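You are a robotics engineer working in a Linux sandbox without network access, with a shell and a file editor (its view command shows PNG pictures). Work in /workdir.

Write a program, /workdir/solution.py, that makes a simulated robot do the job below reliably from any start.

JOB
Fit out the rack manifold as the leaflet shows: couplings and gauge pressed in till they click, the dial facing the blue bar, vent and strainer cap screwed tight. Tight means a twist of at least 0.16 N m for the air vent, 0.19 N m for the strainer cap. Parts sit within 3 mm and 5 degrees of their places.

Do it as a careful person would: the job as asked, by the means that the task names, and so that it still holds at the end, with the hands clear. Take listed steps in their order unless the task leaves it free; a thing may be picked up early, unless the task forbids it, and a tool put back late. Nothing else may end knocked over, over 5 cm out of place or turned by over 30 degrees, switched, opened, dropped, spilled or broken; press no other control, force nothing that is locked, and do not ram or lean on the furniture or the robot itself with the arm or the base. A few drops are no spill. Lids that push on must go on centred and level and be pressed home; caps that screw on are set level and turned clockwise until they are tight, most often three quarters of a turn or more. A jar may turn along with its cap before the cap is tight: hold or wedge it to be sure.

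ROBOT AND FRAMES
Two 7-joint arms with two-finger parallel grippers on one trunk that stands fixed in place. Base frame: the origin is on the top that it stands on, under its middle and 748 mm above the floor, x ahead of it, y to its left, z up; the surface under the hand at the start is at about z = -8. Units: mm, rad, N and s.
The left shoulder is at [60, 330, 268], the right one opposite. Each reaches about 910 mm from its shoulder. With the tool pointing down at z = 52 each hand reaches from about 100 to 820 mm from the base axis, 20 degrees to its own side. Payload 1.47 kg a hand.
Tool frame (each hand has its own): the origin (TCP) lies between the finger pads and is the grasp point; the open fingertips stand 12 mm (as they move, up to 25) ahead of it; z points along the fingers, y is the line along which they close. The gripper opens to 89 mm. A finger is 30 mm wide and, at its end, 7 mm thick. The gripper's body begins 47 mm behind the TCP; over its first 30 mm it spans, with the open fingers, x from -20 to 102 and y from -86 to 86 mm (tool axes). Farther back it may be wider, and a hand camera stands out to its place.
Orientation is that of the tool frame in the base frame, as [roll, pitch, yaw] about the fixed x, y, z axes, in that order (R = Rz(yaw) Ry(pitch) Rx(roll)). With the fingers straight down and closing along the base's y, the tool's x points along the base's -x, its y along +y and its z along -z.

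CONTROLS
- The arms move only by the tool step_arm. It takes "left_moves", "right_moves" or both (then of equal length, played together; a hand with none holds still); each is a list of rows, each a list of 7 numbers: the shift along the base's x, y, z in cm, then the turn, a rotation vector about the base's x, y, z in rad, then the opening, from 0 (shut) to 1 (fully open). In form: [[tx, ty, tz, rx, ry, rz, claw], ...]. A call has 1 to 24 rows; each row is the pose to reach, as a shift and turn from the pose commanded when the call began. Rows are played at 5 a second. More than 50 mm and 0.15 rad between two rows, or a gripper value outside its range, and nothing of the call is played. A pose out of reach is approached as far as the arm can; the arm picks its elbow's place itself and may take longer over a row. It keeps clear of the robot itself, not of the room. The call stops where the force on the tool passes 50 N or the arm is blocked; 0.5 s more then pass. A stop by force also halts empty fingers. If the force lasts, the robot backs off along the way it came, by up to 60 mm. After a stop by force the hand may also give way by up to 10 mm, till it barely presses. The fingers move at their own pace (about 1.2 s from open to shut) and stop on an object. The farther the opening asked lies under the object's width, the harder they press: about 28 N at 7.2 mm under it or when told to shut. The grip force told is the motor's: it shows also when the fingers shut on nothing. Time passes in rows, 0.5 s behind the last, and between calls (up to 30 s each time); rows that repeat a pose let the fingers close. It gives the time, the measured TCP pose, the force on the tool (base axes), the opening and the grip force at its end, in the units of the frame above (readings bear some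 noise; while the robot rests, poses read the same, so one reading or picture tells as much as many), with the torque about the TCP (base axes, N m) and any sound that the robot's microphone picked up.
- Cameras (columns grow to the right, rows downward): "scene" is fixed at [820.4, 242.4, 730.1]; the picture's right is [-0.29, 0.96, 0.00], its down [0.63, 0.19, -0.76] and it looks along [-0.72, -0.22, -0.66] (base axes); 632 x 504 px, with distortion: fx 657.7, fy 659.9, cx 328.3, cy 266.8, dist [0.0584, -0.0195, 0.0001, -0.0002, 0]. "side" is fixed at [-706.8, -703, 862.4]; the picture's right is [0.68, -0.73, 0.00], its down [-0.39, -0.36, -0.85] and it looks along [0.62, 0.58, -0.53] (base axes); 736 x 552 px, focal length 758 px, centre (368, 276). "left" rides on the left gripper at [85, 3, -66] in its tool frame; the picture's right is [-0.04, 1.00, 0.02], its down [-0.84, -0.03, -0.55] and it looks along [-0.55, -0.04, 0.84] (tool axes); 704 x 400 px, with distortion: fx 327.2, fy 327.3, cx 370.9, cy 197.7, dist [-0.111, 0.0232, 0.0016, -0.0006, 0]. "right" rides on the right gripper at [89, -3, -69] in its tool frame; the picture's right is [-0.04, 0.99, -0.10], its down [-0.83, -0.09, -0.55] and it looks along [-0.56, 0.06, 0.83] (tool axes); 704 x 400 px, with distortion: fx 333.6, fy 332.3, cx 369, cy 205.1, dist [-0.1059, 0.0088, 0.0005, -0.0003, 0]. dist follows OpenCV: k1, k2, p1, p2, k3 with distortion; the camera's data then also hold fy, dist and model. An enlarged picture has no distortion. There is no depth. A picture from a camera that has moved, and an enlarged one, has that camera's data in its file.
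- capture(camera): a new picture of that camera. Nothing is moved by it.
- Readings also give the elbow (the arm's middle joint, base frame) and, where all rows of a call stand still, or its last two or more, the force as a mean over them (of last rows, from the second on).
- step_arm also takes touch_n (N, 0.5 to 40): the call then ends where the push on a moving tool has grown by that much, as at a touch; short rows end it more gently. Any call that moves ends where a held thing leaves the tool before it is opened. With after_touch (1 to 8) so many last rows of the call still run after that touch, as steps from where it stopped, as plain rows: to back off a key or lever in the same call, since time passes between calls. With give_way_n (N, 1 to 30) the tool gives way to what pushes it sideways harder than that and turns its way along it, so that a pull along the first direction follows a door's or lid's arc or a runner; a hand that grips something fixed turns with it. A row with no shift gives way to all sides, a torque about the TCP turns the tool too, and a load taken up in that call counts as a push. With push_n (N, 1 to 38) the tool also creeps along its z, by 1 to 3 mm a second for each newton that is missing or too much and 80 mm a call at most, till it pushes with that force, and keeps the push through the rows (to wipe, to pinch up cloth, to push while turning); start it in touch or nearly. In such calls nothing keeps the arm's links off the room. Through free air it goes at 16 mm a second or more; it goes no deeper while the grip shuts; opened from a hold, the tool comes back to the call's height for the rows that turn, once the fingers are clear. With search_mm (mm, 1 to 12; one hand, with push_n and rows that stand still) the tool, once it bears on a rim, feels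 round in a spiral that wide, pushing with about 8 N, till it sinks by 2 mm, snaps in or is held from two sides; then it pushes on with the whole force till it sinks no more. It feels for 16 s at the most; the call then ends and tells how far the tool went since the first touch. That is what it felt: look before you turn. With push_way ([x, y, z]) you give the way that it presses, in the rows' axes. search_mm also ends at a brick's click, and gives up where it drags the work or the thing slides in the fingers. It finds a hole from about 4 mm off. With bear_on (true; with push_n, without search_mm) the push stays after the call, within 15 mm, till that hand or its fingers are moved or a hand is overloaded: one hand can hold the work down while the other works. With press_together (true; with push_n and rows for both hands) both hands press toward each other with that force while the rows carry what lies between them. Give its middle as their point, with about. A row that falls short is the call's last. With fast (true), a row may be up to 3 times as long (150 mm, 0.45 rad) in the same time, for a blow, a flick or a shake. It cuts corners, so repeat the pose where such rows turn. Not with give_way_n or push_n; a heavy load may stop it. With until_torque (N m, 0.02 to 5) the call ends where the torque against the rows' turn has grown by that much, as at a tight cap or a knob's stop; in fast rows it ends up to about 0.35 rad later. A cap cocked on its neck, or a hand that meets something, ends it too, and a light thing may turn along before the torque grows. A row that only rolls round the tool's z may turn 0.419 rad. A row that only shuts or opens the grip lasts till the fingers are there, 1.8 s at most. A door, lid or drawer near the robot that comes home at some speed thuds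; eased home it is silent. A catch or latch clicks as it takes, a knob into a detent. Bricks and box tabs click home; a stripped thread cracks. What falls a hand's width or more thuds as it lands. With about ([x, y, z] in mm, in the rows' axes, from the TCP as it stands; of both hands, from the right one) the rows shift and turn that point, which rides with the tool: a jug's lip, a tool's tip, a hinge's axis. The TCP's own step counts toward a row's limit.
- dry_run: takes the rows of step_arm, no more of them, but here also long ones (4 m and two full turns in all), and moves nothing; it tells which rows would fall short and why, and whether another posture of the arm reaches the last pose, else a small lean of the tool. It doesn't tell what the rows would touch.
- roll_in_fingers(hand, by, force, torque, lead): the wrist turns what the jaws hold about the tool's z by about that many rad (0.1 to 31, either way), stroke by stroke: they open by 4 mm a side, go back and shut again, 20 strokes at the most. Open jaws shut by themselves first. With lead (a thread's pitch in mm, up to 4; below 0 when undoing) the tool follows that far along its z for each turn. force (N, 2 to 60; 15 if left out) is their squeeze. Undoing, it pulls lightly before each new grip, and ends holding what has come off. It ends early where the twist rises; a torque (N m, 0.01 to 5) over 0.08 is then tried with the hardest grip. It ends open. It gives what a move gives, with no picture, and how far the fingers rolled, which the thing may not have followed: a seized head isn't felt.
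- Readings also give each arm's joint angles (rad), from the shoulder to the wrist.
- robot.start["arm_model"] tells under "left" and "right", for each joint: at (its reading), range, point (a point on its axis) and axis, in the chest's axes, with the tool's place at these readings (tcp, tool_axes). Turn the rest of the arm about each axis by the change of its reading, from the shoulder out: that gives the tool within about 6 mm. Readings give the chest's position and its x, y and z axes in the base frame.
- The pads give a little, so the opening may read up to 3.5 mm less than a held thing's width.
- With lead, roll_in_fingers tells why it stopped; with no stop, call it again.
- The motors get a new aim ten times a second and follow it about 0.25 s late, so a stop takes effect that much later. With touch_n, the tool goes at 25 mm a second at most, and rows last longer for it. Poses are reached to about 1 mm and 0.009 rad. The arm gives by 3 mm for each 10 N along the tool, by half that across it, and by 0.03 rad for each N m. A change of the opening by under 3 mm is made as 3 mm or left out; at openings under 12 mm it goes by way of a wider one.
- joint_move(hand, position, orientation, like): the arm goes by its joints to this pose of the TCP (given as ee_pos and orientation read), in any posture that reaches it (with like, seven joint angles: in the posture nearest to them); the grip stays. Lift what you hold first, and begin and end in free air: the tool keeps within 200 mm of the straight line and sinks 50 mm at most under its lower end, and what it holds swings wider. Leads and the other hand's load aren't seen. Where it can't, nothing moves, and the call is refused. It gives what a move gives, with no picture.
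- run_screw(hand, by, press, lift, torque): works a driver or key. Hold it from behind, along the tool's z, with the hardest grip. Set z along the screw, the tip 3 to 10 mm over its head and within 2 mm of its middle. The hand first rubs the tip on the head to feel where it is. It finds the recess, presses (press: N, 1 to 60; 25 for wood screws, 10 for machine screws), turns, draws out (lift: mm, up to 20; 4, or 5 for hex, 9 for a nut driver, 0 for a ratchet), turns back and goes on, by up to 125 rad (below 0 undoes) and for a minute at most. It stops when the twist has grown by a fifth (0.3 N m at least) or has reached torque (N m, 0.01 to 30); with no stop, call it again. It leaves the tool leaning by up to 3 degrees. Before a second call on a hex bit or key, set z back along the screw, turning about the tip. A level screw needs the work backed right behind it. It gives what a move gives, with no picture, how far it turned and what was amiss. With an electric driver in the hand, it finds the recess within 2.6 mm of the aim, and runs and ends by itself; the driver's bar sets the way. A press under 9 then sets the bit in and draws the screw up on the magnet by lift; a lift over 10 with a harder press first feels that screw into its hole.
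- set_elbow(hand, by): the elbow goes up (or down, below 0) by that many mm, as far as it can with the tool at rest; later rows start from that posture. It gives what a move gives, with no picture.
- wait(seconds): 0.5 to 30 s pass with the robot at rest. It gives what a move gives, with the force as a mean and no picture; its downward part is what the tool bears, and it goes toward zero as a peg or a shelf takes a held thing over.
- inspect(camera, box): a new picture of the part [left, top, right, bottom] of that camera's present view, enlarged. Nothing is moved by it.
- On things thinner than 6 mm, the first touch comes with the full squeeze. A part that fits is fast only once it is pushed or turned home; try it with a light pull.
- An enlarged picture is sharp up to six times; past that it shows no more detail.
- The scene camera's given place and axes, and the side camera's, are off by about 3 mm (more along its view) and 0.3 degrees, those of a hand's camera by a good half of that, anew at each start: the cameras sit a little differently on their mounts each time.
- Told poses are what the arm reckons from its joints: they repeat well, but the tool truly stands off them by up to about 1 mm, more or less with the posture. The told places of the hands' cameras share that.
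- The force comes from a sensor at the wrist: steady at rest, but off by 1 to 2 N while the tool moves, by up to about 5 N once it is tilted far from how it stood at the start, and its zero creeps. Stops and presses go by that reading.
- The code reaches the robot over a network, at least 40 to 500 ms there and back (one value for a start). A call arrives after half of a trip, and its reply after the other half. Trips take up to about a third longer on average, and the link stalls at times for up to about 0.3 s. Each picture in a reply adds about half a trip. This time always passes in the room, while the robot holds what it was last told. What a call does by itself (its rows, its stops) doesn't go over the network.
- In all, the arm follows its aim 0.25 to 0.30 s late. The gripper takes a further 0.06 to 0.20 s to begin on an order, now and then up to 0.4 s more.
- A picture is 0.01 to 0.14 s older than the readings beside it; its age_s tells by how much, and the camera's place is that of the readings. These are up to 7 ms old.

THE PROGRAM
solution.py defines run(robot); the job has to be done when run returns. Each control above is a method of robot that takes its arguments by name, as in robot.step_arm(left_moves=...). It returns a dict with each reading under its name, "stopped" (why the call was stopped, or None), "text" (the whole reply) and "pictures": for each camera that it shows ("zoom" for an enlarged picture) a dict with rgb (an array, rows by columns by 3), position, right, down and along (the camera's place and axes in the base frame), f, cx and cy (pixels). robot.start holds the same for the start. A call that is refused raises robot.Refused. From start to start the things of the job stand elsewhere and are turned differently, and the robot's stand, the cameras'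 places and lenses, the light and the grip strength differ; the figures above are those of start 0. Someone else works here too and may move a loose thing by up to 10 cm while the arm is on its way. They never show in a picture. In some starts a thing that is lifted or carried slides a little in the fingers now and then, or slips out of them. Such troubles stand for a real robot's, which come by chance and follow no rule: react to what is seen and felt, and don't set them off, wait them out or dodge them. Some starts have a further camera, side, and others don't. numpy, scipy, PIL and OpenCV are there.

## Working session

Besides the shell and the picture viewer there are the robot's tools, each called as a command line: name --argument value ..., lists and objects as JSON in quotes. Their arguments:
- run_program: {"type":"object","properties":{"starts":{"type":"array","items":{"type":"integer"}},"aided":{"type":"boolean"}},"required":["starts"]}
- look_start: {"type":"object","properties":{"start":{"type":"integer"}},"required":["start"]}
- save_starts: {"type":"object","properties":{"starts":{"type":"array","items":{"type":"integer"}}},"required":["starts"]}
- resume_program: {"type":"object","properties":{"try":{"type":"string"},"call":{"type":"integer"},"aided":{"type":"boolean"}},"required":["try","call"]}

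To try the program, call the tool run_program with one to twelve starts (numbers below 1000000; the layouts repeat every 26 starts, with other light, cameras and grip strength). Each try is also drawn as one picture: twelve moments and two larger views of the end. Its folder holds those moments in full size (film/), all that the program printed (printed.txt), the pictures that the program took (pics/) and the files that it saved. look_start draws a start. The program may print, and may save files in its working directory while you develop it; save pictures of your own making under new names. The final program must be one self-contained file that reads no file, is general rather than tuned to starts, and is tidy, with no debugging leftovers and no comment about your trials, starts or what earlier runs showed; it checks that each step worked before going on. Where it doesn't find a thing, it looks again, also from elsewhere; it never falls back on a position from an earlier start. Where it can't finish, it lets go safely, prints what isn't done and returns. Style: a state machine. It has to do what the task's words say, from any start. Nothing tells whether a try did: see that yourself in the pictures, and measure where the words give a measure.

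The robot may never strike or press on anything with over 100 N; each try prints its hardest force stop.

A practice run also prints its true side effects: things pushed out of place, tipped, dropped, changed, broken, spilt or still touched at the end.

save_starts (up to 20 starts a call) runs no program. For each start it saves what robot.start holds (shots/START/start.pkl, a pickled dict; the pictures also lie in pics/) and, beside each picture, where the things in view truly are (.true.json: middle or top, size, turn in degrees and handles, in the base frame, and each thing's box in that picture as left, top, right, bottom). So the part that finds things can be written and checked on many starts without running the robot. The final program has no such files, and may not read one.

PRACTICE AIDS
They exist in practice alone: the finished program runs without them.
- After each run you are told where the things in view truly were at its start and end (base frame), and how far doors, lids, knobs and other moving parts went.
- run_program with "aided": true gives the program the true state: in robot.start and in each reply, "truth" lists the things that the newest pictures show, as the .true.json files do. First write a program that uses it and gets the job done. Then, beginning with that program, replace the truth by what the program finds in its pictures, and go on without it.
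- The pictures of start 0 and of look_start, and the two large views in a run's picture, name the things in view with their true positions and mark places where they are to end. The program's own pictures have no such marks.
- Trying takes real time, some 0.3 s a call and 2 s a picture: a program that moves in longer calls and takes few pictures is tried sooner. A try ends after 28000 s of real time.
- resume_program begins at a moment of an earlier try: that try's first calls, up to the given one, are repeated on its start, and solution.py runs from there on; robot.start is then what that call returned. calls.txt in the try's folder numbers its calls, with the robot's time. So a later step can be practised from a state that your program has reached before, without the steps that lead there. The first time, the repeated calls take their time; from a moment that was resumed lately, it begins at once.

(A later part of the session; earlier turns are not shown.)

```bash
cd /workdir && wc -l src/* && cat src/85_hands.py
```

```text
    12 src/00_head.py
    58 src/05_dbg.py
   169 src/10_geometry.py
   167 src/20_arm.py
   156 src/30_view.py
   173 src/40_rig.py
   239 src/50_plan.py
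   163 src/60_manifold.py
   407 src/65_parts.py
   212 src/70_room.py
   384 src/75_grips.py
   200 src/80_survey.py
   300 src/85_hands.py
   250 src/90_job.py
  2890 total
# ----------------------------------------------------------------------------
# Taking, setting and fastening
# ----------------------------------------------------------------------------
SQUEEZE = 12.0  # how far under a part's width the jaws are told to shut
LIGHT_PUSH = 6.0  # N
HARDEST_PRESS = 42.0  # N
THREAD_PITCH = 1.2
LEAST_THREAD = 0.4  # the share of its thread that a part has to run down before it gets tight
LARGEST_SLIP = 4.5


@dataclass
class Load:
    hand: str
    part: Part
    grip: Grip
    opening: float  # as it read when the part was taken


class Handler:
    """The movements near the parts. Each starts above its place, and `withdraw` leads back there."""

    def __init__(self, rig, room, scout):
        self.rig, self.room, self.scout = rig, room, scout
        self.load = None
        self.approach = None

    def go(self, approach):
        rig, hand = self.rig, approach.hand
        self.approach = approach
        if self.load:
            balls = self.load.part.placed(inverse(self.load.grip.hold)).balls() + [0, 0, 0, 6]
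            self.scout.go(hand, approach.posture, approach.above, balls)
            return
        planner = Planner(rig, hand, self.room.solids(), approach.opening)
        if abs(rig.jaws[hand] - approach.opening) > 0.5 and planner.gap(rig.joints(hand)[None])[0] > 3:
            rig.set_jaws(hand, approach.opening)
        self.scout.go(hand, approach.posture, approach.above)
        if abs(rig.opening(hand) - approach.opening) > 2:
            rig.set_jaws(hand, approach.opening)

    def withdraw(self, gently=False):
        """Lifts the hand straight up to where its approach began. Tells whether nothing held it back."""
        approach, self.approach = self.approach, None
        offset = (approach.above - self.rig.aim[approach.hand])[:3, 3]
        if norm(offset - offset[2] * approach.way_up) < 25 and offset[2] > 2:
            goal = shifted(self.rig.aim[approach.hand], offset[2] * approach.way_up)
            if not gently:
                self.rig.move(approach.hand, goal, step=15)
            elif self.rig.glide(approach.hand, goal, step=2, touch_n=2 * LIGHT_PUSH):
                self.approach = approach
        return not self.approach

    def come_near(self, hand, goal, height, way_up=UP):
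        """Comes down through what should be free air to `height` above a pose."""
        for stage, step in ((height + 12, 5), (height, 3)):
            for _ in range(3):
                before = self.rig.height(hand)
                if not self.rig.lower(hand, goal, stage * way_up, step):
                    break
                if before - self.rig.height(hand) < 2.5:
                    raise Misplaced(f"the {hand} hand met something on its way down")
                step = 1.5

    def feel_for(self, hand, goal, beyond):
        """Goes gently down to `beyond` under a pose. Gives the height above it of the first touch; or None."""
        zero = self.rig.force(hand)
        if not self.rig.lower(hand, goal, -beyond * UP, 1.0):
            return None
        return self.rig.height(hand) - goal[2, 3] + 0.1 * (self.rig.force(hand) - zero)[2]

    def shut_on(self, hand, width):
        self.rig.set_jaws(hand, width - SQUEEZE)
        if not width - 5 < self.rig.opening(hand) < width + 3:
            raise Misplaced(f"the {hand} jaws read {self.rig.opening(hand):.0f} mm instead of {width:.0f} mm")

    def note_load(self, hand, part, grip):
        self.load = Load(hand, part, grip, self.rig.opening(hand))
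        self.room.forget(part)
        self.room.carried.append(part)

    def held_part(self):
        """The held part, placed where the hand has it now."""
        self.load.part.pose = self.rig.pose(self.load.hand) @ inverse(self.load.grip.hold)
        return self.load.part

    def forget_load(self):
        self.room.forget(self.held_part())
        self.load = None

    def holds(self):
        """Whether the jaws still bear on something."""
        return self.rig.opening(self.load.hand) > self.rig.jaws[self.load.hand] + 2.5

    def check_load(self):
        """Makes sure, by the jaws and by the hand's camera, that the load sits as it should."""
        hand, part = self.load.hand, self.held_part()
        if abs(self.rig.opening(hand) - self.load.opening) > 3:
            raise Setback(f"the {part.kind.name} has slipped")
        view = self.rig.look(hand)
        slip, match = slip_seen(view, self.room.cover(view), part, self.rig.pose(hand))
        DBG.held(self, "slip %.1f match %.2f" % (slip, match))  #DBG
        if abs(slip) > LARGEST_SLIP:
            raise Setback(f"the {part.kind.name} sits {abs(slip):.0f} mm off in the fingers")

    def take(self, part, approach, exactly):
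        """Shuts the jaws on a loose part. To take a lying one exactly, the fingertips first feel for the bench."""
        rig, hand, grip = self.rig, approach.hand, approach.grip
        goal = part.pose @ grip.hold
        rig.move(hand, shifted(goal, approach.lift))
        if exactly and part.rest == "lying":
            spare = part.centre[2] - self.room.bench + replace(grip, width=rig.opening(hand)).lowest(EX)
            self.come_near(hand, goal, 4 - spare)
            error = self.feel_for(hand, shifted(goal, -spare * UP), 4.0)
            DBG.log("BENCH error", error)  #DBG
            rig.lower(hand, goal, (error or 0) * UP, 2)
        else:
            self.come_near(hand, goal, 0, approach.way_up)
        self.shut_on(hand, grip.width)
        DBG.log("TAKE miss", carry(inverse(goal), rig.pose(hand)[:3, 3]), "width", rig.opening(hand), grip.width)  #DBG
        self.note_load(hand, part, grip)

    def let_go(self):
        hand, opening = self.load.hand, self.rig.opening(self.load.hand)
        self.forget_load()
        self.rig.set_jaws(hand, opening + 3)
        self.rig.set_jaws(hand, max(opening + 7, self.approach.opening))

    def put_down(self, approach):
        hand = approach.hand
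        for height, step in ((25, 5), (4, 2), (-4, 1)):
            self.rig.lower(hand, approach.pose, height * UP, step)
        self.let_go()

    def set_down_here(self):
        """Lowers the load till it touches whatever is under it, and lets go."""
        rig, hand = self.rig, self.load.hand
        self.forget_load()
        with suppress(Setback):
            rig.glide(hand, shifted(rig.aim[hand], (self.room.bench - rig.height(hand)) * UP), 4, touch_n=TOUCH)
        rig.set_jaws(hand, rig.opening(hand) + 10)
        rig.rise(hand, LIFT)

    def sink(self, hand, goal, zero, push):
        """Lets the held part sink as far as a push takes it. Gives how far the hand stays above `goal`."""
        rig = self.rig
        for _ in range(8):
            rig.bear(hand, push, zero, self.held_part().at(0))
            short, borne = rig.height(hand) - goal[2, 3], (rig.force(hand) - zero)[2]
            DBG.log("SINK", short, rig.force(hand) - zero, (rig.pose(hand) - goal)[:2, 3])  #DBG
            if short < -4 or borne > push - 1.5:
                break
            if short > 8 and borne < TOUCH:
                rig.glide(hand, shifted(rig.aim[hand], -short * UP), 1.5, touch_n=TOUCH)
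        if not self.holds():
            raise Setback(f"the {self.load.part.kind.name} has slipped")
        return short

    def push_home(self, hand, zero, contact, pushes):
        """Bears down ever harder, till a click is heard."""
        for push in pushes:
            if not self.rig.clicked:
                self.rig.bear(hand, push, zero, contact)
                DBG.log("PUSH", push, self.rig.height(hand), self.rig.force(hand) - zero, self.rig.clicked)  #DBG
        self.rig.bear(hand, 15, zero, contact)
        self.rig.bear(hand, TOUCH, zero, contact)

    def stays_in(self, hand, zero, contact):
        """Tries what the jaws hold with a light pull."""
        start = self.rig.aim[hand]
        self.rig.bear(hand, -LIGHT_PUSH, zero, contact)
        pull = (zero - self.rig.force(hand))[2]
        DBG.log("PULL", pull)  #DBG
        self.rig.glide(hand, start, step=2.5, rest=2)
        return pull > 0.4 * LIGHT_PUSH

    def set_in(self, approach, depth):
        """Leads the held part `depth` mm into the port under it. Tells whether it could also be clicked home."""
        rig, hand, goal, part = self.rig, approach.hand, approach.pose, self.load.part
        kind = part.kind
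        self.come_near(hand, goal, depth + 8)
        self.check_load()
        zero, rig.clicked = rig.force(hand), False
        short = self.feel_for(hand, goal, 3.0)
        DBG.log("SET", kind.name, "depth", depth, "short", short, (rig.pose(hand) - goal)[:3, 3])  #DBG
        for reach in (4, 7) if kind.twist else (0, 4, 7):
            felt = reach and "sank" in rig.search(hand, reach, 8)
            for push in kind.entry_pushes:
                short = self.sink(hand, goal, zero, push)
                if short < 1:
                    break
            DBG.log("ENTERED", reach, felt, short)  #DBG
            if short < (7 if felt else 1.2 if kind.twist else max(0.4 * depth, 3)):
                break
        else:
            raise Setback(f"the {kind.name} does not go into its port")
        foot = self.held_part().at(0)
        if kind in (RED, BLUE) and self.load.grip.lowest(UP) > (kind.entry + kind.travel) * part.scale + 5:
            self.push_home(hand, zero, foot, (14, 18, 22, 25, 26))
        home = rig.clicked and self.stays_in(hand, zero, foot)
        rig.bear(hand, 1.0, zero, foot)
        return home

    def touch_top(self, part, approach):
        """Sets the shut fingertips on a part in its port. Gives the force that reads as none."""
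        self.come_near(approach.hand, approach.pose, part.kind.entry + 2)
        zero = self.rig.force(approach.hand)
        high = self.feel_for(approach.hand, approach.pose, part.kind.travel * part.scale + 4)
        DBG.log("PRESS", part.kind.name, "high", high)  #DBG
        if high is None or high > 0.75 * part.kind.entry:
            raise Misplaced(f"the {part.kind.name} does not stand in its port")
        return zero

    def seat(self, part, approach):
        """Pushes a part lightly down its port. Gives how far its top is then above home."""
        zero = self.touch_top(part, approach)
        for _ in range(8):
            self.rig.bear(approach.hand, LIGHT_PUSH, zero, part.at(part.kind.length))
            if (self.rig.force(approach.hand) - zero)[2] > LIGHT_PUSH - 1.5:
                break
        DBG.log("SEATED", self.rig.height(approach.hand) - approach.pose[2, 3])  #DBG
        return self.rig.height(approach.hand) - approach.pose[2, 3]

    def press(self, part, approach):
        """Presses a part down with the shut fingers till it clicks. Gives how far its top is then above home."""
        zero = self.touch_top(part, approach)
        pushes = *np.arange(10, HARDEST_PRESS, 4), *[HARDEST_PRESS] * 3
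        self.push_home(approach.hand, zero, part.at(part.kind.length), pushes)
        high = self.rig.height(approach.hand) - approach.pose[2, 3] + part.kind.travel * part.scale
        DBG.log("PRESSED", high)  #DBG
        return high

    def grasp_in_port(self, part, approach):
        """Shuts the jaws on a part in its port, centred on it. Gives the force that reads as none."""
        rig, hand = self.rig, approach.hand
        self.come_near(hand, approach.pose, 0)
        zero = rig.force(hand)
        self.shut_on(hand, approach.grip.width)
        rig.bear(hand, 2.0, zero, part.centre)
        return zero

    def roll(self, hand, angle, pace=0.3, sink=0.0, **options):
        """Turns the hand about its own axis, clockwise as seen from behind. Gives how far it got, and if it was stopped."""
        rig = self.rig
        start, before = rig.aim[hand], rig.pose(hand)
        shares = np.linspace(0, 1, int(abs(angle) / pace) + 2)[1:]
        poses = [start @ pose_of(turn(share * angle * UP), share * sink * UP) for share in shares]
        stopped = rig.follow(hand, poses + poses[-1:] * 2, **options)
        return angle / 2 + wrap(heading((inverse(before) @ rig.pose(hand))[:3, 0]) - angle / 2), stopped

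    def tighten(self, hand, twist, slack, room_to_turn):
        """Turns on in small steps till the torque is well over `twist`. Gives how far it turned and the torque."""
        angle = torque = 0.0
        for _ in range(12):
            step = np.clip(1.6 * twist - torque, 0.03, 0.08)
            if torque > 1.5 * twist or angle + step > room_to_turn:
                break
            self.roll(hand, step, 0.02)
            angle, torque = angle + step, self.rig.torque(hand)[2] - slack
            DBG.log("TIGHTEN", angle, torque)  #DBG
        return angle, torque

    def regrip(self, approach, angle):
        """Opens the jaws, turns the hand and shuts them again. Gives how far it turned and the torque that reads as none."""
        self.rig.set_jaws(approach.hand, approach.opening)
        gone, slack = self.roll(approach.hand, angle, 0.4)[0], self.rig.torque(approach.hand)[2]
        self.shut_on(approach.hand, approach.grip.width)
        return gone, slack

    def screw(self, part, approach, ahead, back):
        """Screws a part in, by strokes that keep within the given angles, till it takes its twist.

        One that gets tight too soon sits cocked, and is undone again.
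        """
        rig, hand, kind = self.rig, approach.hand, part.kind
        lead = THREAD_PITCH / (2 * np.pi)
        slack = rig.torque(hand)[2]
        zero = self.grasp_in_port(part, approach)
        angle = total = torque = 0.0
        while torque < 1.2 * kind.twist:
            if total * lead > 2 * kind.travel:
                raise Misplaced(f"the {kind.name} turns without getting tight")
            if ahead - angle < min(0.8, (ahead + back) / 2):
                gone, slack = self.regrip(approach, -back - angle)
                angle += gone
            if norm(rig.force(hand) - zero) > LIGHT_PUSH:
                rig.bear(hand, 2.0, zero, part.centre)
            stroke = ahead - angle
            gone, stopped = self.roll(hand, stroke, 0.2, stroke * lead, until_torque=0.6 * kind.twist)
            DBG.log("STROKE", gone, total + gone, rig.force(hand) - zero, rig.torque(hand)[2] - slack)  #DBG
            more, torque = self.tighten(hand, kind.twist, slack, stroke - gone) if stopped else (0, 0)
            angle, total = angle + gone + more, total + max(gone + more, 0.3)
        DBG.log("SCREWED", total, torque)  #DBG
        if total * lead < LEAST_THREAD * kind.travel:
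            while total > -np.pi:
                angle += self.regrip(approach, ahead - angle)[0]
                gone = self.roll(hand, -back - angle, 0.2, (-back - angle) * lead)[0]
                angle, total = angle + gone, total + min(gone, -0.3)
            raise Misplaced(f"the {kind.name} got tight too soon")
        rig.set_jaws(hand, approach.opening)
```

```bash
cd /workdir && cat src/90_job.py
```

```text
# ----------------------------------------------------------------------------
# The job
# ----------------------------------------------------------------------------
MOST_ATTEMPTS = 20  # fresh plans and setbacks together, for each step


class Job:
    """A state machine: each state is a method that returns the next state."""

    def __init__(self, robot):
        self.rig = Rig(robot)
        self.room = Room(self.rig)
        self.scout = Scout(self.rig, self.room)
        self.tactics = Tactics(self.rig, self.room)
        self.handler = Handler(self.rig, self.room, self.scout)
        self.done = set()
        self.attempts = dict.fromkeys((None, *STEPS), 0)
        self.setbacks = {}  # the last one of each step
        self.port = None  # of the present step
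        self.part = None  # that is being worked on
        self.is_home = False  # whether that part has clicked home already
        self.is_fast = False  # whether it has stayed in its port at a pull
        self.plan = None
        self.to_move_early = []

    def run(self):
        state = self.survey
        while state:
            DBG.log("STATE", state.__name__, self.port)  #DBG
            try:
                state = state()
            except Setback as setback:
                DBG.log("SETBACK", type(setback).__name__, setback)  #DBG
                self.setbacks[self.port] = setback
                self.attempts[self.port] += 1
                hopeless = self.attempts[self.port] > MOST_ATTEMPTS + 4
                state = None if state == self.finish else self.finish if hopeless else self.recover
        for port in STEPS:
            if port not in self.done:
                print(f"Not done: {port} ({self.setbacks.get(port, 'not reached')})")

    def survey(self):
        for hand in HANDS:
            self.rig.jaws[hand] = 0
            self.rig.rise(hand, max(0, 380 - self.rig.height(hand)))
        self.scout.survey()
        self.to_move_early = [part for part in self.room.loose if self.tactics.will_be_hemmed_in(part)]
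        DBG.note("room", numbers=self.room.manifold.numbers, corr=self.rig.corrections, tones=self.rig.bench_tones)  #DBG
        return self.choose

    def choose(self):
        """Settles the next step, and the part and the grip for it."""
        DBG.checkpoint(self)  #DBG
        room = self.room
        ports = [port for port in STEPS if port not in self.done and self.attempts[port] < MOST_ATTEMPTS
                 and (port != "cap" or "strainer" in self.done)]
        if not ports:
            return self.finish
        self.port, self.is_home, self.is_fast = ports[0], False, False
        self.attempts[self.port] += 1
        if self.port in room.in_ports:
            self.part = room.in_ports[self.port]
            return self.fasten
        if not any(part.kind is STEPS[self.port] for part in room.loose):
            self.part = room.seated(self.port)
            return self.find
        self.plan = None
        self.to_move_early += [part for part in room.loose if part.is_askew and part.kind is STEPS[self.port]]
        while self.to_move_early and not self.plan:
            part = self.to_move_early.pop()
            self.plan = self.tactics.relay(part) if part in room.loose else None
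        self.plan = self.plan or self.tactics.plan_for(self.port)
        if not self.plan:
            raise Setback(f"no hand can get at the {STEPS[self.port].name}")
        self.part = self.plan.part
        DBG.log("PLAN", self.part.kind.name, self.part.centre, self.part.rest, self.plan.pick.hand, self.plan.port, "cost", self.plan.cost, "z", self.plan.pick.grip.hold[:3, 2], "x", self.plan.pick.grip.hold[:3, 0], "open", self.plan.pick.opening)  #DBG
        return self.pick

    def find(self):
        """Looks for a part that is not where it was taken to be: in its port, around that place, then all over."""
        kind, room = self.part.kind, self.room
        room.forget(self.part)
        if kind is STEPS[self.port] and norm(self.part.centre - room.manifold.mouth(self.port)) < 120:
            part = room.seated(self.port, heading(self.part.pose[:3, 0]))
            if self.scout.sees_in_port(part, self.port):
                self.part = room.in_ports[self.port] = part
                return self.retake
        if not self.scout.look_for(kind, self.part.centre):
            self.attempts[self.port] += MOST_ATTEMPTS // 3
            raise Setback(f"the {kind.name} was not found")
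        return self.choose

    def pick(self):
        part, approach = self.part, self.plan.pick
        self.handler.go(approach)
        if not self.scout.sees(part, self.rig.look(approach.hand)):
            DBG.log("UNSEEN"); DBG.true_miss(part)  #DBG
            self.handler.withdraw()
            if not self.scout.sees_from_elsewhere(part):
                raise Misplaced(f"the {part.kind.name} is not where it was")
        DBG.true_miss(part)  #DBG
        pose = part.pose @ approach.grip.hold
        if norm((pose - approach.pose)[:3, 3]) > 8 or norm(turn_between(pose, approach.pose)) > 0.2:
            raise Setback(f"the {part.kind.name} has moved")
        if not self.handler.approach:
            self.handler.go(approach)
        self.handler.take(part, approach, exactly=bool(self.plan.port))
        self.handler.withdraw()
        return self.insert if self.plan.port else self.put_down

    def retake(self):
        """Takes a part out of its port again to set it in anew, unless it stays there at a light pull."""
        part, handler = self.part, self.handler
        approach = self.go(self.tactics.grasps_in_port(part, 16))
        zero = handler.grasp_in_port(part, approach)
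        self.is_fast = handler.stays_in(approach.hand, zero, part.centre)
        if self.is_fast:
            self.rig.set_jaws(approach.hand, approach.opening)
            handler.withdraw()
            return self.fasten
        handler.note_load(approach.hand, part, approach.grip)
        return self.insert if handler.withdraw(gently=True) else self.leave_in_port

    def put_down(self):
        """Lays the held part on a free place of the bench, from where it is easy to take."""
        load = self.handler.load
        rests, onward = self.tactics.rests(load.part, load.grip.rest)
        approach = self.go(self.tactics.put_downs(load.hand, load.part, load.grip, self.rig.joints(load.hand), rests, onward))
        self.handler.put_down(approach)
        self.part.pose = rests[approach.index].pose
        self.room.loose.append(self.part)
        self.handler.withdraw()
        shown = not self.part.is_askew and self.scout.sees(self.part, self.rig.look(approach.hand))
        DBG.true_miss(self.part)  #DBG
        return self.choose if shown else self.find

    def insert(self):
        load = self.handler.load
        approach = self.go(self.tactics.insertions(load.hand, load.part, load.grip, self.port, self.rig.joints(load.hand)))
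        self.handler.check_load()
        self.is_home = self.handler.set_in(approach, self.tactics.depth(load.part, load.grip))
        return self.leave_in_port

    def leave_in_port(self):
        if self.handler.load:
            self.handler.let_go()
        self.part = self.room.in_ports[self.port] = self.room.seated(self.port, heading(self.part.pose[:3, 0]))
        hand = self.handler.approach.hand  #DBG
        self.handler.withdraw()
        DBG.peek(self.rig, hand, self.part)  #DBG
        return self.fasten

    def fasten(self):
        kind = self.part.kind
        if self.is_home:
            return self.step_done
        return self.screw if kind.twist else self.face_dial if kind.head else self.press if kind.travel else self.seat

    def seat(self):
        high = self.handler.seat(self.part, self.go(self.tactics.presses(self.part)))
        self.handler.withdraw()
        if high > 3:
            raise Misplaced(f"the {self.part.kind.name} stands {high:.0f} mm too high")
        return self.step_done

    def press(self):
        high = self.handler.press(self.part, self.go(self.tactics.presses(self.part)))
        self.handler.withdraw()
        if not (high < 3.5 if self.rig.clicked else self.is_fast and high < 2.2):
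            raise Misplaced(f"the {self.part.kind.name} did not click home")
        return self.step_done

    def screw(self):
        def strokes(approach):
            return np.minimum(self.tactics.free_roll(approach, self.part), 2.2)

        approaches = [way for way in self.tactics.grasps_in_port(self.part, 10)[:10] if strokes(way).sum() > 0.4]
        approach = self.go(sorted(approaches, key=lambda way: way.cost + 6 / strokes(way).sum()))
        self.handler.screw(self.part, approach, *strokes(approach))
        self.handler.withdraw()
        return self.step_done

    def face_dial(self):
        """Sees on which face of the gauge the dial is, and turns that face toward the blue bar."""
        part, handler = self.part, self.handler
        wanted = heading(-self.room.manifold.pose[:3, 1])
        for turns_made in range(5):
            if not self.scout.sees_dial_in_front(part):
                part.pose = turned(part.pose, np.pi * UP)
            angle = wrap(heading(part.pose[:3, 0]) - wanted)
            DBG.log("DIAL off", angle)  #DBG
            if turns_made and abs(angle) < 0.02:
                return self.press
            turns = self.tactics.turns_in_port(part, angle)
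            approach = self.go([way for way, _ in turns])
            angle = next(possible for way, possible in turns if way is approach)
            handler.grasp_in_port(part, approach)
            handler.roll(approach.hand, angle + turn_between(approach.pose, self.rig.pose(approach.hand))[2], 0.15)
            facing = (self.rig.pose(approach.hand) @ inverse(approach.grip.hold))[:3, 0]
            part.pose = self.room.seated(self.port, heading(facing)).pose
            self.rig.set_jaws(approach.hand, approach.opening)
            handler.withdraw()
        raise Setback("the dial does not face the blue bar")

    def step_done(self):
        part = self.part
        part.pose = shifted(part.pose, -part.kind.travel * part.scale * UP)
        DBG.peek(self.rig, min(HANDS, key=lambda hand: norm(self.rig.pose(hand)[:3, 3] - part.centre)), part)  #DBG
        self.done.add(self.port)
        return self.choose

    def recover(self):
        """Gets the hand clear after a setback."""
        handler = self.handler
        if not self.port:
            return self.survey if self.attempts[None] < 3 else self.finish
        lost = isinstance(self.setbacks[self.port], Misplaced)
        if handler.load and not handler.holds():
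            handler.forget_load()
            lost = True
        if handler.approach:
            self.tactics.failed.append(handler.approach)
            if not handler.load:
                self.rig.set_jaws(handler.approach.hand, handler.approach.opening)
            if not handler.withdraw(gently=bool(handler.load)):
                return self.leave_in_port
        return self.put_down if handler.load else self.find if lost else self.choose

    def finish(self):
        """Sets down what may still be held, and takes both hands away."""
        if self.handler.load:
            self.handler.set_down_here()
        for hand in HANDS:
            self.scout.park(hand)
        return None

    def go(self, approaches):
        """Brings a hand to the first of the approaches to which there is a clear way."""
        for approach in approaches[:5]:
            try:
                self.handler.go(approach)
            except NoWay:
                continue
            return approach
        raise NoWay("no hand can get there")


def run(robot):
    if 1: return DBG.main(Job(robot))  #DBG
    Job(robot).run()
```

```bash
cd /workdir && cat src/70_room.py src/80_survey.py
```

```text
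# ----------------------------------------------------------------------------
# What is known of the room
# ----------------------------------------------------------------------------
MAP_PITCH = 4.0
TALLEST_THING = 295.0
TALLEST_STRAY = 150.0


class Room:
    """The bench with the manifold, the parts and whatever else stands on it."""

    def __init__(self, rig):
        self.stand = stand_solids(rig.arms.values())
        self.plates = foot_plates(rig.arms.values())
        self.bench = -7.0
        self.manifold = None
        self.leaflet = []
        self.loose = []
        self.carried = []
        self.in_ports = {}
        self.cells = lattice([-400, -1100], [1100, 1100], MAP_PITCH, self.bench)
        self.bare = np.zeros(self.cells.shape[:2], bool)
        self.unknown = [Box(np.eye(4), [260, -2000, -50], [2000, 2000, TALLEST_THING]),
                        Box(np.eye(4), [-2000, -2000, -50], [2000, 2000, TALLEST_STRAY])]

    def set_manifold(self, manifold):
        self.manifold = manifold
        self.cells[..., 2] = self.bench = manifold.pose[2, 3]

    def coloured_fixtures(self):
        return ([(solid, "any") for solid in self.stand + self.leaflet]
                + (self.manifold.coloured_solids() if self.manifold else []))

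    def fixtures(self):
        return [solid for solid, _ in self.coloured_fixtures()]

    def cover(self, view, loose=None):
        """Where the fixtures, the fitted parts and some loose ones (else those that are askew) stand in a picture."""
        loose = [part for part in self.loose if part.is_askew] if loose is None else loose
        parts = [item for part in (*self.in_ports.values(), *loose) for item in part.coloured_solids(2)]
        return Cover(view, self.coloured_fixtures() + parts + [(plate, "dark") for plate in self.plates], self.bench)

    def things(self, without=None):
        """All that stands on the bench."""
        parts = [part for part in (*self.loose, *self.in_ports.values()) if part is not without]
        return self.fixtures() + self.unknown + [solid for part in parts for solid in part.solids(1.0)]

    def solids(self, without=None):
        """All that a hand has to keep clear of."""
        return self.things(without) + [Box(np.eye(4), [-2000, -2000, -500], [2000, 2000, self.bench])]

    def map_bench(self, view, cover):
        """Marks where a picture shows the bare bench."""
        bright = view.tones()[2] > view.bench_tones[2] - 0.8
        shown = (view.colours["bench"] > 200) & bright & np.isinf(cover.depth)
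        self.bare |= view.flat(cv2.erode(shown.astype(np.uint8), disc(1)), self.cells) > 0

    def is_bare(self, places):
        return sample(self.bare * 1.0, (places - self.cells[0, 0])[..., 1::-1] / MAP_PITCH) > 0.5

    def hazard(self, places):
        """How bad it would be if a part fell from each place: least from low over the bare bench."""
        return 1 + (places[..., 2] / 200) ** 2 + 2 * ~self.is_bare(places)

    def find_leaflet(self):
        """The leaflet leans back from the longest straight edge that ends the bare bench behind the red bar."""
        grid = lattice([-600, 60], [600, 420], MAP_PITCH, 0)
        edges = []
        for angle in np.arange(-0.4, 0.4, 0.02):
            frame = turned(self.manifold.pose, angle * UP)
            bare = self.is_bare(carry(frame, grid))
            blocked = ndimage.uniform_filter1d(bare * 1.0, 25, axis=1, origin=-12) < 0.1
            counts = (bare[:, :-27] & ~bare[:, 2:-25] & blocked[:, 2:-25]).sum(0)
            column = int(counts.argmax())
            edges.append((counts[column], frame, column, ndimage.binary_closing(~bare[:, column + 4], iterations=2)))
        count, frame, column, covered = max(edges, key=lambda edge: edge[0])
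        DBG.log("leaflet", count * MAP_PITCH, grid[0, column, 1])  #DBG
        if count * MAP_PITCH > 200:
            runs = ndimage.label(covered)[0]
            ends = grid[runs == np.bincount(runs)[1:].argmax() + 1, 0, 0][[0, -1]]
            width = min(np.ptp(ends), 480)
            face = frame @ pose_of(turn(-np.radians(30) * EX), [0, grid[0, column, 1], 0])
            self.leaflet = [Box(face, [ends[0] - 6, -3, -60], [ends[1] + 6, 0.4 * width, 0.74 * width + 10])]

    def footprint(self, solids, spare):
        """The cells that lie under or near the solids."""
        marked = np.zeros(self.bare.shape, np.uint8)
        for solid in solids:
            low, high = ((solid.centre + side * solid.extent - self.cells[0, 0]) / MAP_PITCH for side in (-1, 1))
            window = tuple(slice(max(int(low[k]), 0), max(int(high[k]) + 2, 0)) for k in (0, 1))
            for height in (0, 10, 30, 55, 95):
                marked[window] |= solid.distance(self.cells[window] + height * UP) < MAP_PITCH / 2
        return cv2.dilate(marked, disc(int(spare / MAP_PITCH))) > 0

    def map_unknown(self):
        """Takes all that is neither known nor seen to be bare for an obstacle; the wider, the taller."""
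        unknown = (~self.bare & ~self.footprint(self.fixtures() + self.plates, 24)).astype(np.uint8)
        self.unknown = []
        for radius, height in ((2, 60), (7, TALLEST_STRAY if self.leaflet else TALLEST_THING)):
            marked = cv2.morphologyEx(unknown, cv2.MORPH_OPEN, disc(radius)) > 0
            self.unknown.append(Heap(marked, self.cells[0, 0], MAP_PITCH, self.bench + height))

    def seated(self, port, angle=0.0):
        """A part as it stands in its port before it is fastened."""
        kind, scale = STEPS[port], self.manifold.scale
        return Part(kind, scale, pose_of(turn(angle * UP), self.manifold.mouth(port) - kind.entry * scale * UP))

    def forget(self, part):
        self.loose, self.carried = ([known for known in parts if known is not part] for parts in (self.loose, self.carried))
        self.in_ports = {port: known for port, known in self.in_ports.items() if known is not part}

    def lacking(self, kind):
        """How many parts of a kind are not accounted for."""
        known = [*self.loose, *self.in_ports.values(), *self.carried]
        return list(STEPS.values()).count(kind) - sum(part.kind is kind for part in known)

    def note_parts(self, sights, wanted=None):
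        """Brings the list of loose parts up to date with pictures, each a view and its cover.

        Gives the parts that they show. Parts of the kind `wanted` are looked for even if none is lacking.
        """
        fixtures = self.fixtures()
        matches = {part: support(part, sights)[1] for part in self.loose}
        self.loose = [part for part, match in matches.items() if match is None or match > 0.3]
        kinds = [kind for kind in dict.fromkeys(STEPS.values()) if kind is wanted or self.lacking(kind) > 0]
        candidates = []
        for view, cover in sights:
            guesses = [part for part in self.loose if view.shows(part.centre)]
            guesses += [guess for kind in kinds for guess in spot_parts(view, cover, kind, self.manifold.scale, self.bench)
                        if norm(guess.centre - self.manifold.pose[:3, 3]) < 700]
            for guess in guesses:
                part = confirm_part(view, cover, guess, fixtures)
                gain, match = support(part, sights) if part else (0, 0)
                if gain > 0 and (match is None or match > 0.5):
                    likely = guess in self.loose or part.rest == part.kind.rests[0]
                    candidates.append((gain * (1 if likely else 0.75), part))
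        shown = []
        for _, part in sorted(candidates, key=lambda candidate: -candidate[0]):
            sight = (part.centre - sights[0][0].eye)[None]
            hidden = len(sights) == 1 and any(np.isfinite(solid.hit(sights[0][0].eye, sight)[0])
                                              for better in shown for solid in better.solids())
            if hidden or any(part.collides_with(better) for better in shown):
                continue
            same = [known for known in self.loose if known not in shown and (
                norm(known.centre - part.centre) < 32 if known.kind is part.kind else known.collides_with(part))]
            if same or self.lacking(part.kind) > 0:
                known = min(same, key=lambda known: norm(known.centre - part.centre), default=part)
                changed = known.kind is not part.kind or norm(known.at(0) - part.at(0)) > 5 + 2 * part.doubt
                if changed or part.doubt < 1.3 * known.doubt:
                    known.kind, known.pose, known.doubt = part.kind, part.pose, part.doubt
                known.marks = part.marks  #DBG
                self.loose += [] if same else [part]
                shown.append(known)
        self.bare |= self.footprint([solid for part in shown for solid in part.solids()], 16)
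        return shown

    def take_in(self, views, wanted=None):
        """Learns from pictures of the same moment. Gives the loose parts that they show."""
        sights = [(view, self.cover(view)) for view in views]
        shown = self.note_parts(sights, wanted)
        for sight in sights:
            self.map_bench(*sight)
        self.map_unknown()
        return shown

    def traces_of(self, kind, view):
        """Places on the bench above which a picture shows a kind's colour, where nothing is known to have it."""
        cover = self.cover(view, self.loose)
        pixels = blots(view, cover, kind.mark[0], kind.mark[2], self.bench)
        if not len(pixels):
            return []
        column, row = pixels.round().astype(int).T
        depths = np.minimum(cover.depth[row, column], view.depth(view.on_level(pixels, self.bench))) - kind.girth
        places = (view.eye + view.rays(pixels) * depths[:, None]) * [1, 1, 0] + self.bench * UP
        return list(places[clearance(self.unknown, places[:, None], 0.0) > 10])

    def is_credible(self, part, sights):
        """Whether pictures bear a part out, and something holds it up."""
        (gain, match), balls = support(part, sights), part.balls()
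        DBG.log("CREDIBLE", gain / len(sights) / part.kind.mark[2], match, clearance(self.solids(), balls[:, :3], balls[:, 3]))  #DBG
        return (gain > 0.25 * len(sights) * part.kind.mark[2] and (match is None or match > 0.7)
                and clearance(self.solids(), balls[:, :3], balls[:, 3]) < 12)

    def plain_rest(self, stray, sights):
        """The part at a plain rest on the bench, if that fits the pictures about as well as a stray pose; else None."""
        kind, place = stray.kind, np.r_[stray.centre[:2], self.bench]
        guesses = [resting(kind, stray.scale, rest, place, heading(stray.pose[:3, axis]), kind.length / 2)
                   for rest, axis in (("lying", 2), ("standing", 0))]
        part = max((fit_on_bench(guess, sights) for guess in guesses), key=lambda fit: likeness(fit, sights))
        cosine = part.pose[:3, 2] @ stray.pose[:3, 2]
        aligned = abs(cosine) > 0.9 if kind is CAP else cosine > 0.985
        DBG.log("STRAY", kind.name, stray.centre, stray.pose[:3, 2], aligned, np.round([likeness(part, sights) / likeness(stray, sights)], 2), norm(part.centre - stray.centre))  #DBG
        same = aligned and norm(part.centre - stray.centre) < 1 + 0.3 * kind.girth
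        return part if same or 1.2 * likeness(part, sights) > likeness(stray, sights) else None

    def note_stray(self, kind, place, views):
        """Looks for a lacking part, however it may rest, in pictures from several sides of a place. Gives it, or None."""
        known = list(self.loose)
        part = next((part for part in self.take_in(views, kind) if part.kind is kind and part not in known), None)
        others = [other for other in self.loose if other is not part]
        sights = [(view, self.cover(view, others)) for view in views]
        if len(views) > 2 and not (part and norm(part.centre - place) > 80):
            stray = locate_part(kind, self.manifold.scale, sights, place)
            if stray and self.is_credible(stray, sights):
                self.forget(part)
                part = self.plain_rest(stray, sights) or stray
                self.loose.append(part)
        if part and kind is CAP:
            if is_reversed(part, sights):
                part.pose = turned(part.pose, np.pi * part.pose[:3, 0], part.at(kind.mark[1]))
            part.is_askew |= bool(part.pose[2, 2] < 0.99)
        return part
# ----------------------------------------------------------------------------
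# Looking about
# ----------------------------------------------------------------------------
FEWEST_DIAL_MARKS = 0.04
MOST_TRACES = 6  # that are examined in one search


class Misplaced(Setback):
    """A part is not where it was taken to be."""


class Scout:
    """Moves the arms, one at a time, and looks with their cameras."""

    def __init__(self, rig, room):
        self.rig, self.room = rig, room

    def park(self, hand):
        posture = park_posture(self.rig.arms[hand])
        place = self.rig.arms[hand].chain(posture[None])[2][0, :3, 3]
        if norm(self.rig.pose(hand)[:3, 3] - place) > 30:
            Planner(self.rig, hand, self.room.solids()).travel(posture)

    def go(self, hand, posture, pose, load=None):
        """Brings one hand to a pose, with the other arm out of the way."""
        self.park(other(hand))
        hazard = None if load is None else self.room.hazard
        Planner(self.rig, hand, self.room.solids(), load=load, hazard=hazard).travel(posture, pose)

    def look_at(self, target, distance, sights, hands=HANDS, rights=None):
        """A picture of a place, taken from the earliest of the directions `sights` that is easy to reach; or None."""
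        rights = [level(angle) for angle in around(8)] if rights is None else rights
        cameras = np.array([pose_of(axes_from(-sight, right), target + distance * unit(sight))
                            for sight in sights for right in rights])
        options = []
        for hand in hands:
            planner = Planner(self.rig, hand, self.room.solids(), other_parked=True)
            poses = cameras @ inverse(self.rig.mounts[hand])
            index, postures, cost = planner.reach(poses)
            cost += 2 * (index // len(rights)) / len(sights)
            options += [(cost[k], hand, postures[k], poses[index[k]]) for k in np.argsort(cost)[:2]]
        for _, hand, posture, pose in sorted(options, key=lambda option: option[0]):
            try:
                self.go(hand, posture, pose)
            except NoWay:
                continue
            return self.rig.look(hand)
        return None

    def look_down(self, target, distance, hands=HANDS):
        inward = -unit(target * [1, 1, 0])
        return self.look_at(target, distance, [UP + lean * inward for lean in (0, -0.3, 0.3, 0.7)], hands)

    def look_from(self, side, target, distance):
        return self.look_at(target, distance, [UP + lean * level(side) for lean in (0.6, 0.35)])

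    def sees(self, part, view):
        """Whether a picture shows a loose part; if so, and if it rests plainly, its pose is taken from the picture."""
        if not view:
            return False
        sights = [(view, self.room.cover(view, []))]
        if part.is_askew:
            return (support(part, sights)[1] or 0) > 0.6
        part.doubt = np.inf
        if part not in self.room.take_in([view], part.kind):
            return False
        if part.kind is CAP and (part.rest == "lying" or is_reversed(part, sights)):
            raise Misplaced(f"the {part.kind.name} does not stand on its rim")
        return True

    def sees_from_elsewhere(self, part):
        """Whether a look from above or from some side shows a loose part."""
        for side in (None, *(self.room.manifold.numbers[3] + around(4))):
            if part not in self.room.loose:
                break
            if self.sees(part, self.look_down(part.centre, 230) if side is None else self.look_from(side, part.centre, 250)):
                return True
        return False

    def examine(self, kind, place):
        """Looks from all sides at a place where a lacking part may be. Gives the part, or None."""
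        target = place + 30 * UP
        views = [self.look_from(side, target, 230) for side in self.room.manifold.numbers[3] + around(4)]
        views = [view for view in views + [self.look_down(target, 230)] if view]
        return self.room.note_stray(kind, place, views) if views else None

    def look_for(self, kind, place):
        """Looks for a lacking part, first around a place and then all over the bench. Tells whether it was found."""
        room = self.room
        place, lacking, examined = np.r_[place[:2], room.bench], room.lacking(kind), []
        looks = [(place, 330, None), (place, 520, None)]
        looks += [(place, 280, angle) for angle in room.manifold.numbers[3] + around(4)]
        looks += [(room.manifold.at([u, v, 0]), 380, None) for v in (-130, 130) for u in (-420, -140, 140, 420)]
        looks += [(np.array([x, y, room.bench]), 520, None) for y in (-600, 0, 600) for x in (550, 100)]
        for target, distance, side in looks if lacking else ():
            view = self.look_down(target, distance) if side is None else self.look_from(side, target, distance)
            if not view:
                continue
            known = list(room.loose)
            spotted = [part for part in room.take_in([view], kind) if part.kind is kind and part not in known]
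            traces = sorted(room.traces_of(kind, view), key=lambda trace: norm(trace - place))
            for part in spotted:
                room.forget(part)
            for rank, spot in enumerate([np.r_[part.centre[:2], room.bench] for part in spotted] + traces):
                visits = sum(norm(spot - earlier) < 45 for earlier in examined)
                if visits < 2 if rank < len(spotted) else not visits and len(examined) < MOST_TRACES:
                    examined.append(spot)
                    self.examine(kind, spot)
                if room.lacking(kind) < lacking:
                    break
            if room.lacking(kind) < lacking:
                return True
        return not lacking

    def sees_in_port(self, part, port):
        """Whether a look from above shows a part standing in its port."""
        view = self.look_down(part.centre, 210)
        if not view or (port in PORTS and see_mouth(view, self.room.manifold, port) is not None):
            return False
        DBG.log("IN PORT", patch_for(view, self.room.cover(view), part, 1.0).judge(part))  #DBG
        return patch_for(view, self.room.cover(view), part, 1.0).judge(part)[1] > 0.4

    def sees_dial_in_front(self, gauge):
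        """Whether the dial is on the face that the gauge's x points to, rather than on the other."""
        marks = {}
        for side in (1, -1):
            sights = [turn(aside * UP) @ gauge.pose[:3, 0] * side + rise * UP for rise in (0.8, 1.1, 1.5)
                      for aside in (0, -0.35, 0.35)]
            view = self.look_at(gauge.at(gauge.kind.head[0]), 190, sights)
            if view:
                marks[side] = dial_marks(view, gauge)
                DBG.log("DIAL marks", side, marks[side]); DBG.true_miss(gauge); DBG.note("dial", pose=gauge.pose, side=side)  #DBG
                if marks[side] > 2 * FEWEST_DIAL_MARKS:
                    break
        if not marks:
            raise Setback("no hand gets a look at the dial")
        return marks.get(1, FEWEST_DIAL_MARKS) > marks.get(-1, FEWEST_DIAL_MARKS)

    def first_views(self):
        """Pictures in which the manifold may show: from where the cameras stand, then from all around."""
        yield from (self.rig.look(camera) for camera in self.rig.lenses)
        for angle, radius in ((-0.5, 380), (0.5, 380), (0, 600), (-1.0, 600), (1.0, 600), (-1.6, 600), (1.6, 600)):
            view = self.look_down(radius * level(angle), 540)
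            if view:
                yield view

    def survey(self):
        """Finds the manifold, the leaflet and the parts, and calibrates the cameras on the manifold's ports."""
        rig, room = self.rig, self.room
        views, glimpses, scores = [], {}, {}

        def add(view):
            views.append(view)
            guess, scores[view] = find_manifold(view, room.bench)
            if scores[view] > 7:
                glimpses[view] = guess
            DBG.log("view", view.camera, scores[view], guess and guess.numbers)  #DBG

        def settle():
            best = glimpses[max(glimpses, key=scores.get)]
            agreeing = {view: guess for view, guess in glimpses.items()
                        if norm(guess.mouth("vent") - best.mouth("vent")) < 25}
            manifold, corrections = adjust(room.manifold or best, views, {} if room.manifold else agreeing)
            room.set_manifold(manifold)
            rig.corrections.update(corrections)
            around_it = manifold.at(lattice([-450, -200], [450, 120], 12, 0)).reshape(-1, 3)
            for camera in corrections:
                rig.bench_tones[camera] = bench_tones([view for view in views if view.camera == camera], around_it)
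            for view in views:
                view.bench_tones = rig.bench_tones[view.camera]
            DBG.log("manifold", manifold.numbers * [1, 1, 1, 57.3, 100], {c: k[:3, 3] for c, k in corrections.items()})  #DBG

        for view in self.first_views():
            add(view)
            if len(views) >= len(rig.lenses) and max(scores.values()) > (8.5 if len(glimpses) > 1 else 10.3):
                break
        if not glimpses:
            raise Setback("the manifold was not found")
        rough = glimpses[max(glimpses, key=scores.get)]
        stops = sorted(rough.at([(u, 0, 0) for u in (-370, -125, 125, 370)]), key=lambda stop: stop[1])
        for view in (self.look_down(stop, 540, [HANDS[int(stop[1] < 0)]]) for stop in stops):
            if view:
                add(view)
        settle()
        overviews = [view for view in views if view.camera in HANDS]
        for view in overviews:
            room.map_bench(view, room.cover(view))
        room.find_leaflet()
        room.map_unknown()

        close = []
        for hand in (views[-1].camera, other(views[-1].camera)):
            for angle, u in zip(rough.numbers[3] + around(4) + np.pi / 4, (-30, 70, -30, 70)):
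                out = level(angle)
                view = self.look_at(room.manifold.at([u, 0, 60]), 230, [UP + lean * out for lean in (0.45, 0.2, 0)],
                                    [hand], [np.cross(out, UP)])
                close += [view] if view else []
        views += close
        settle()
        room.take_in(overviews + close)
```

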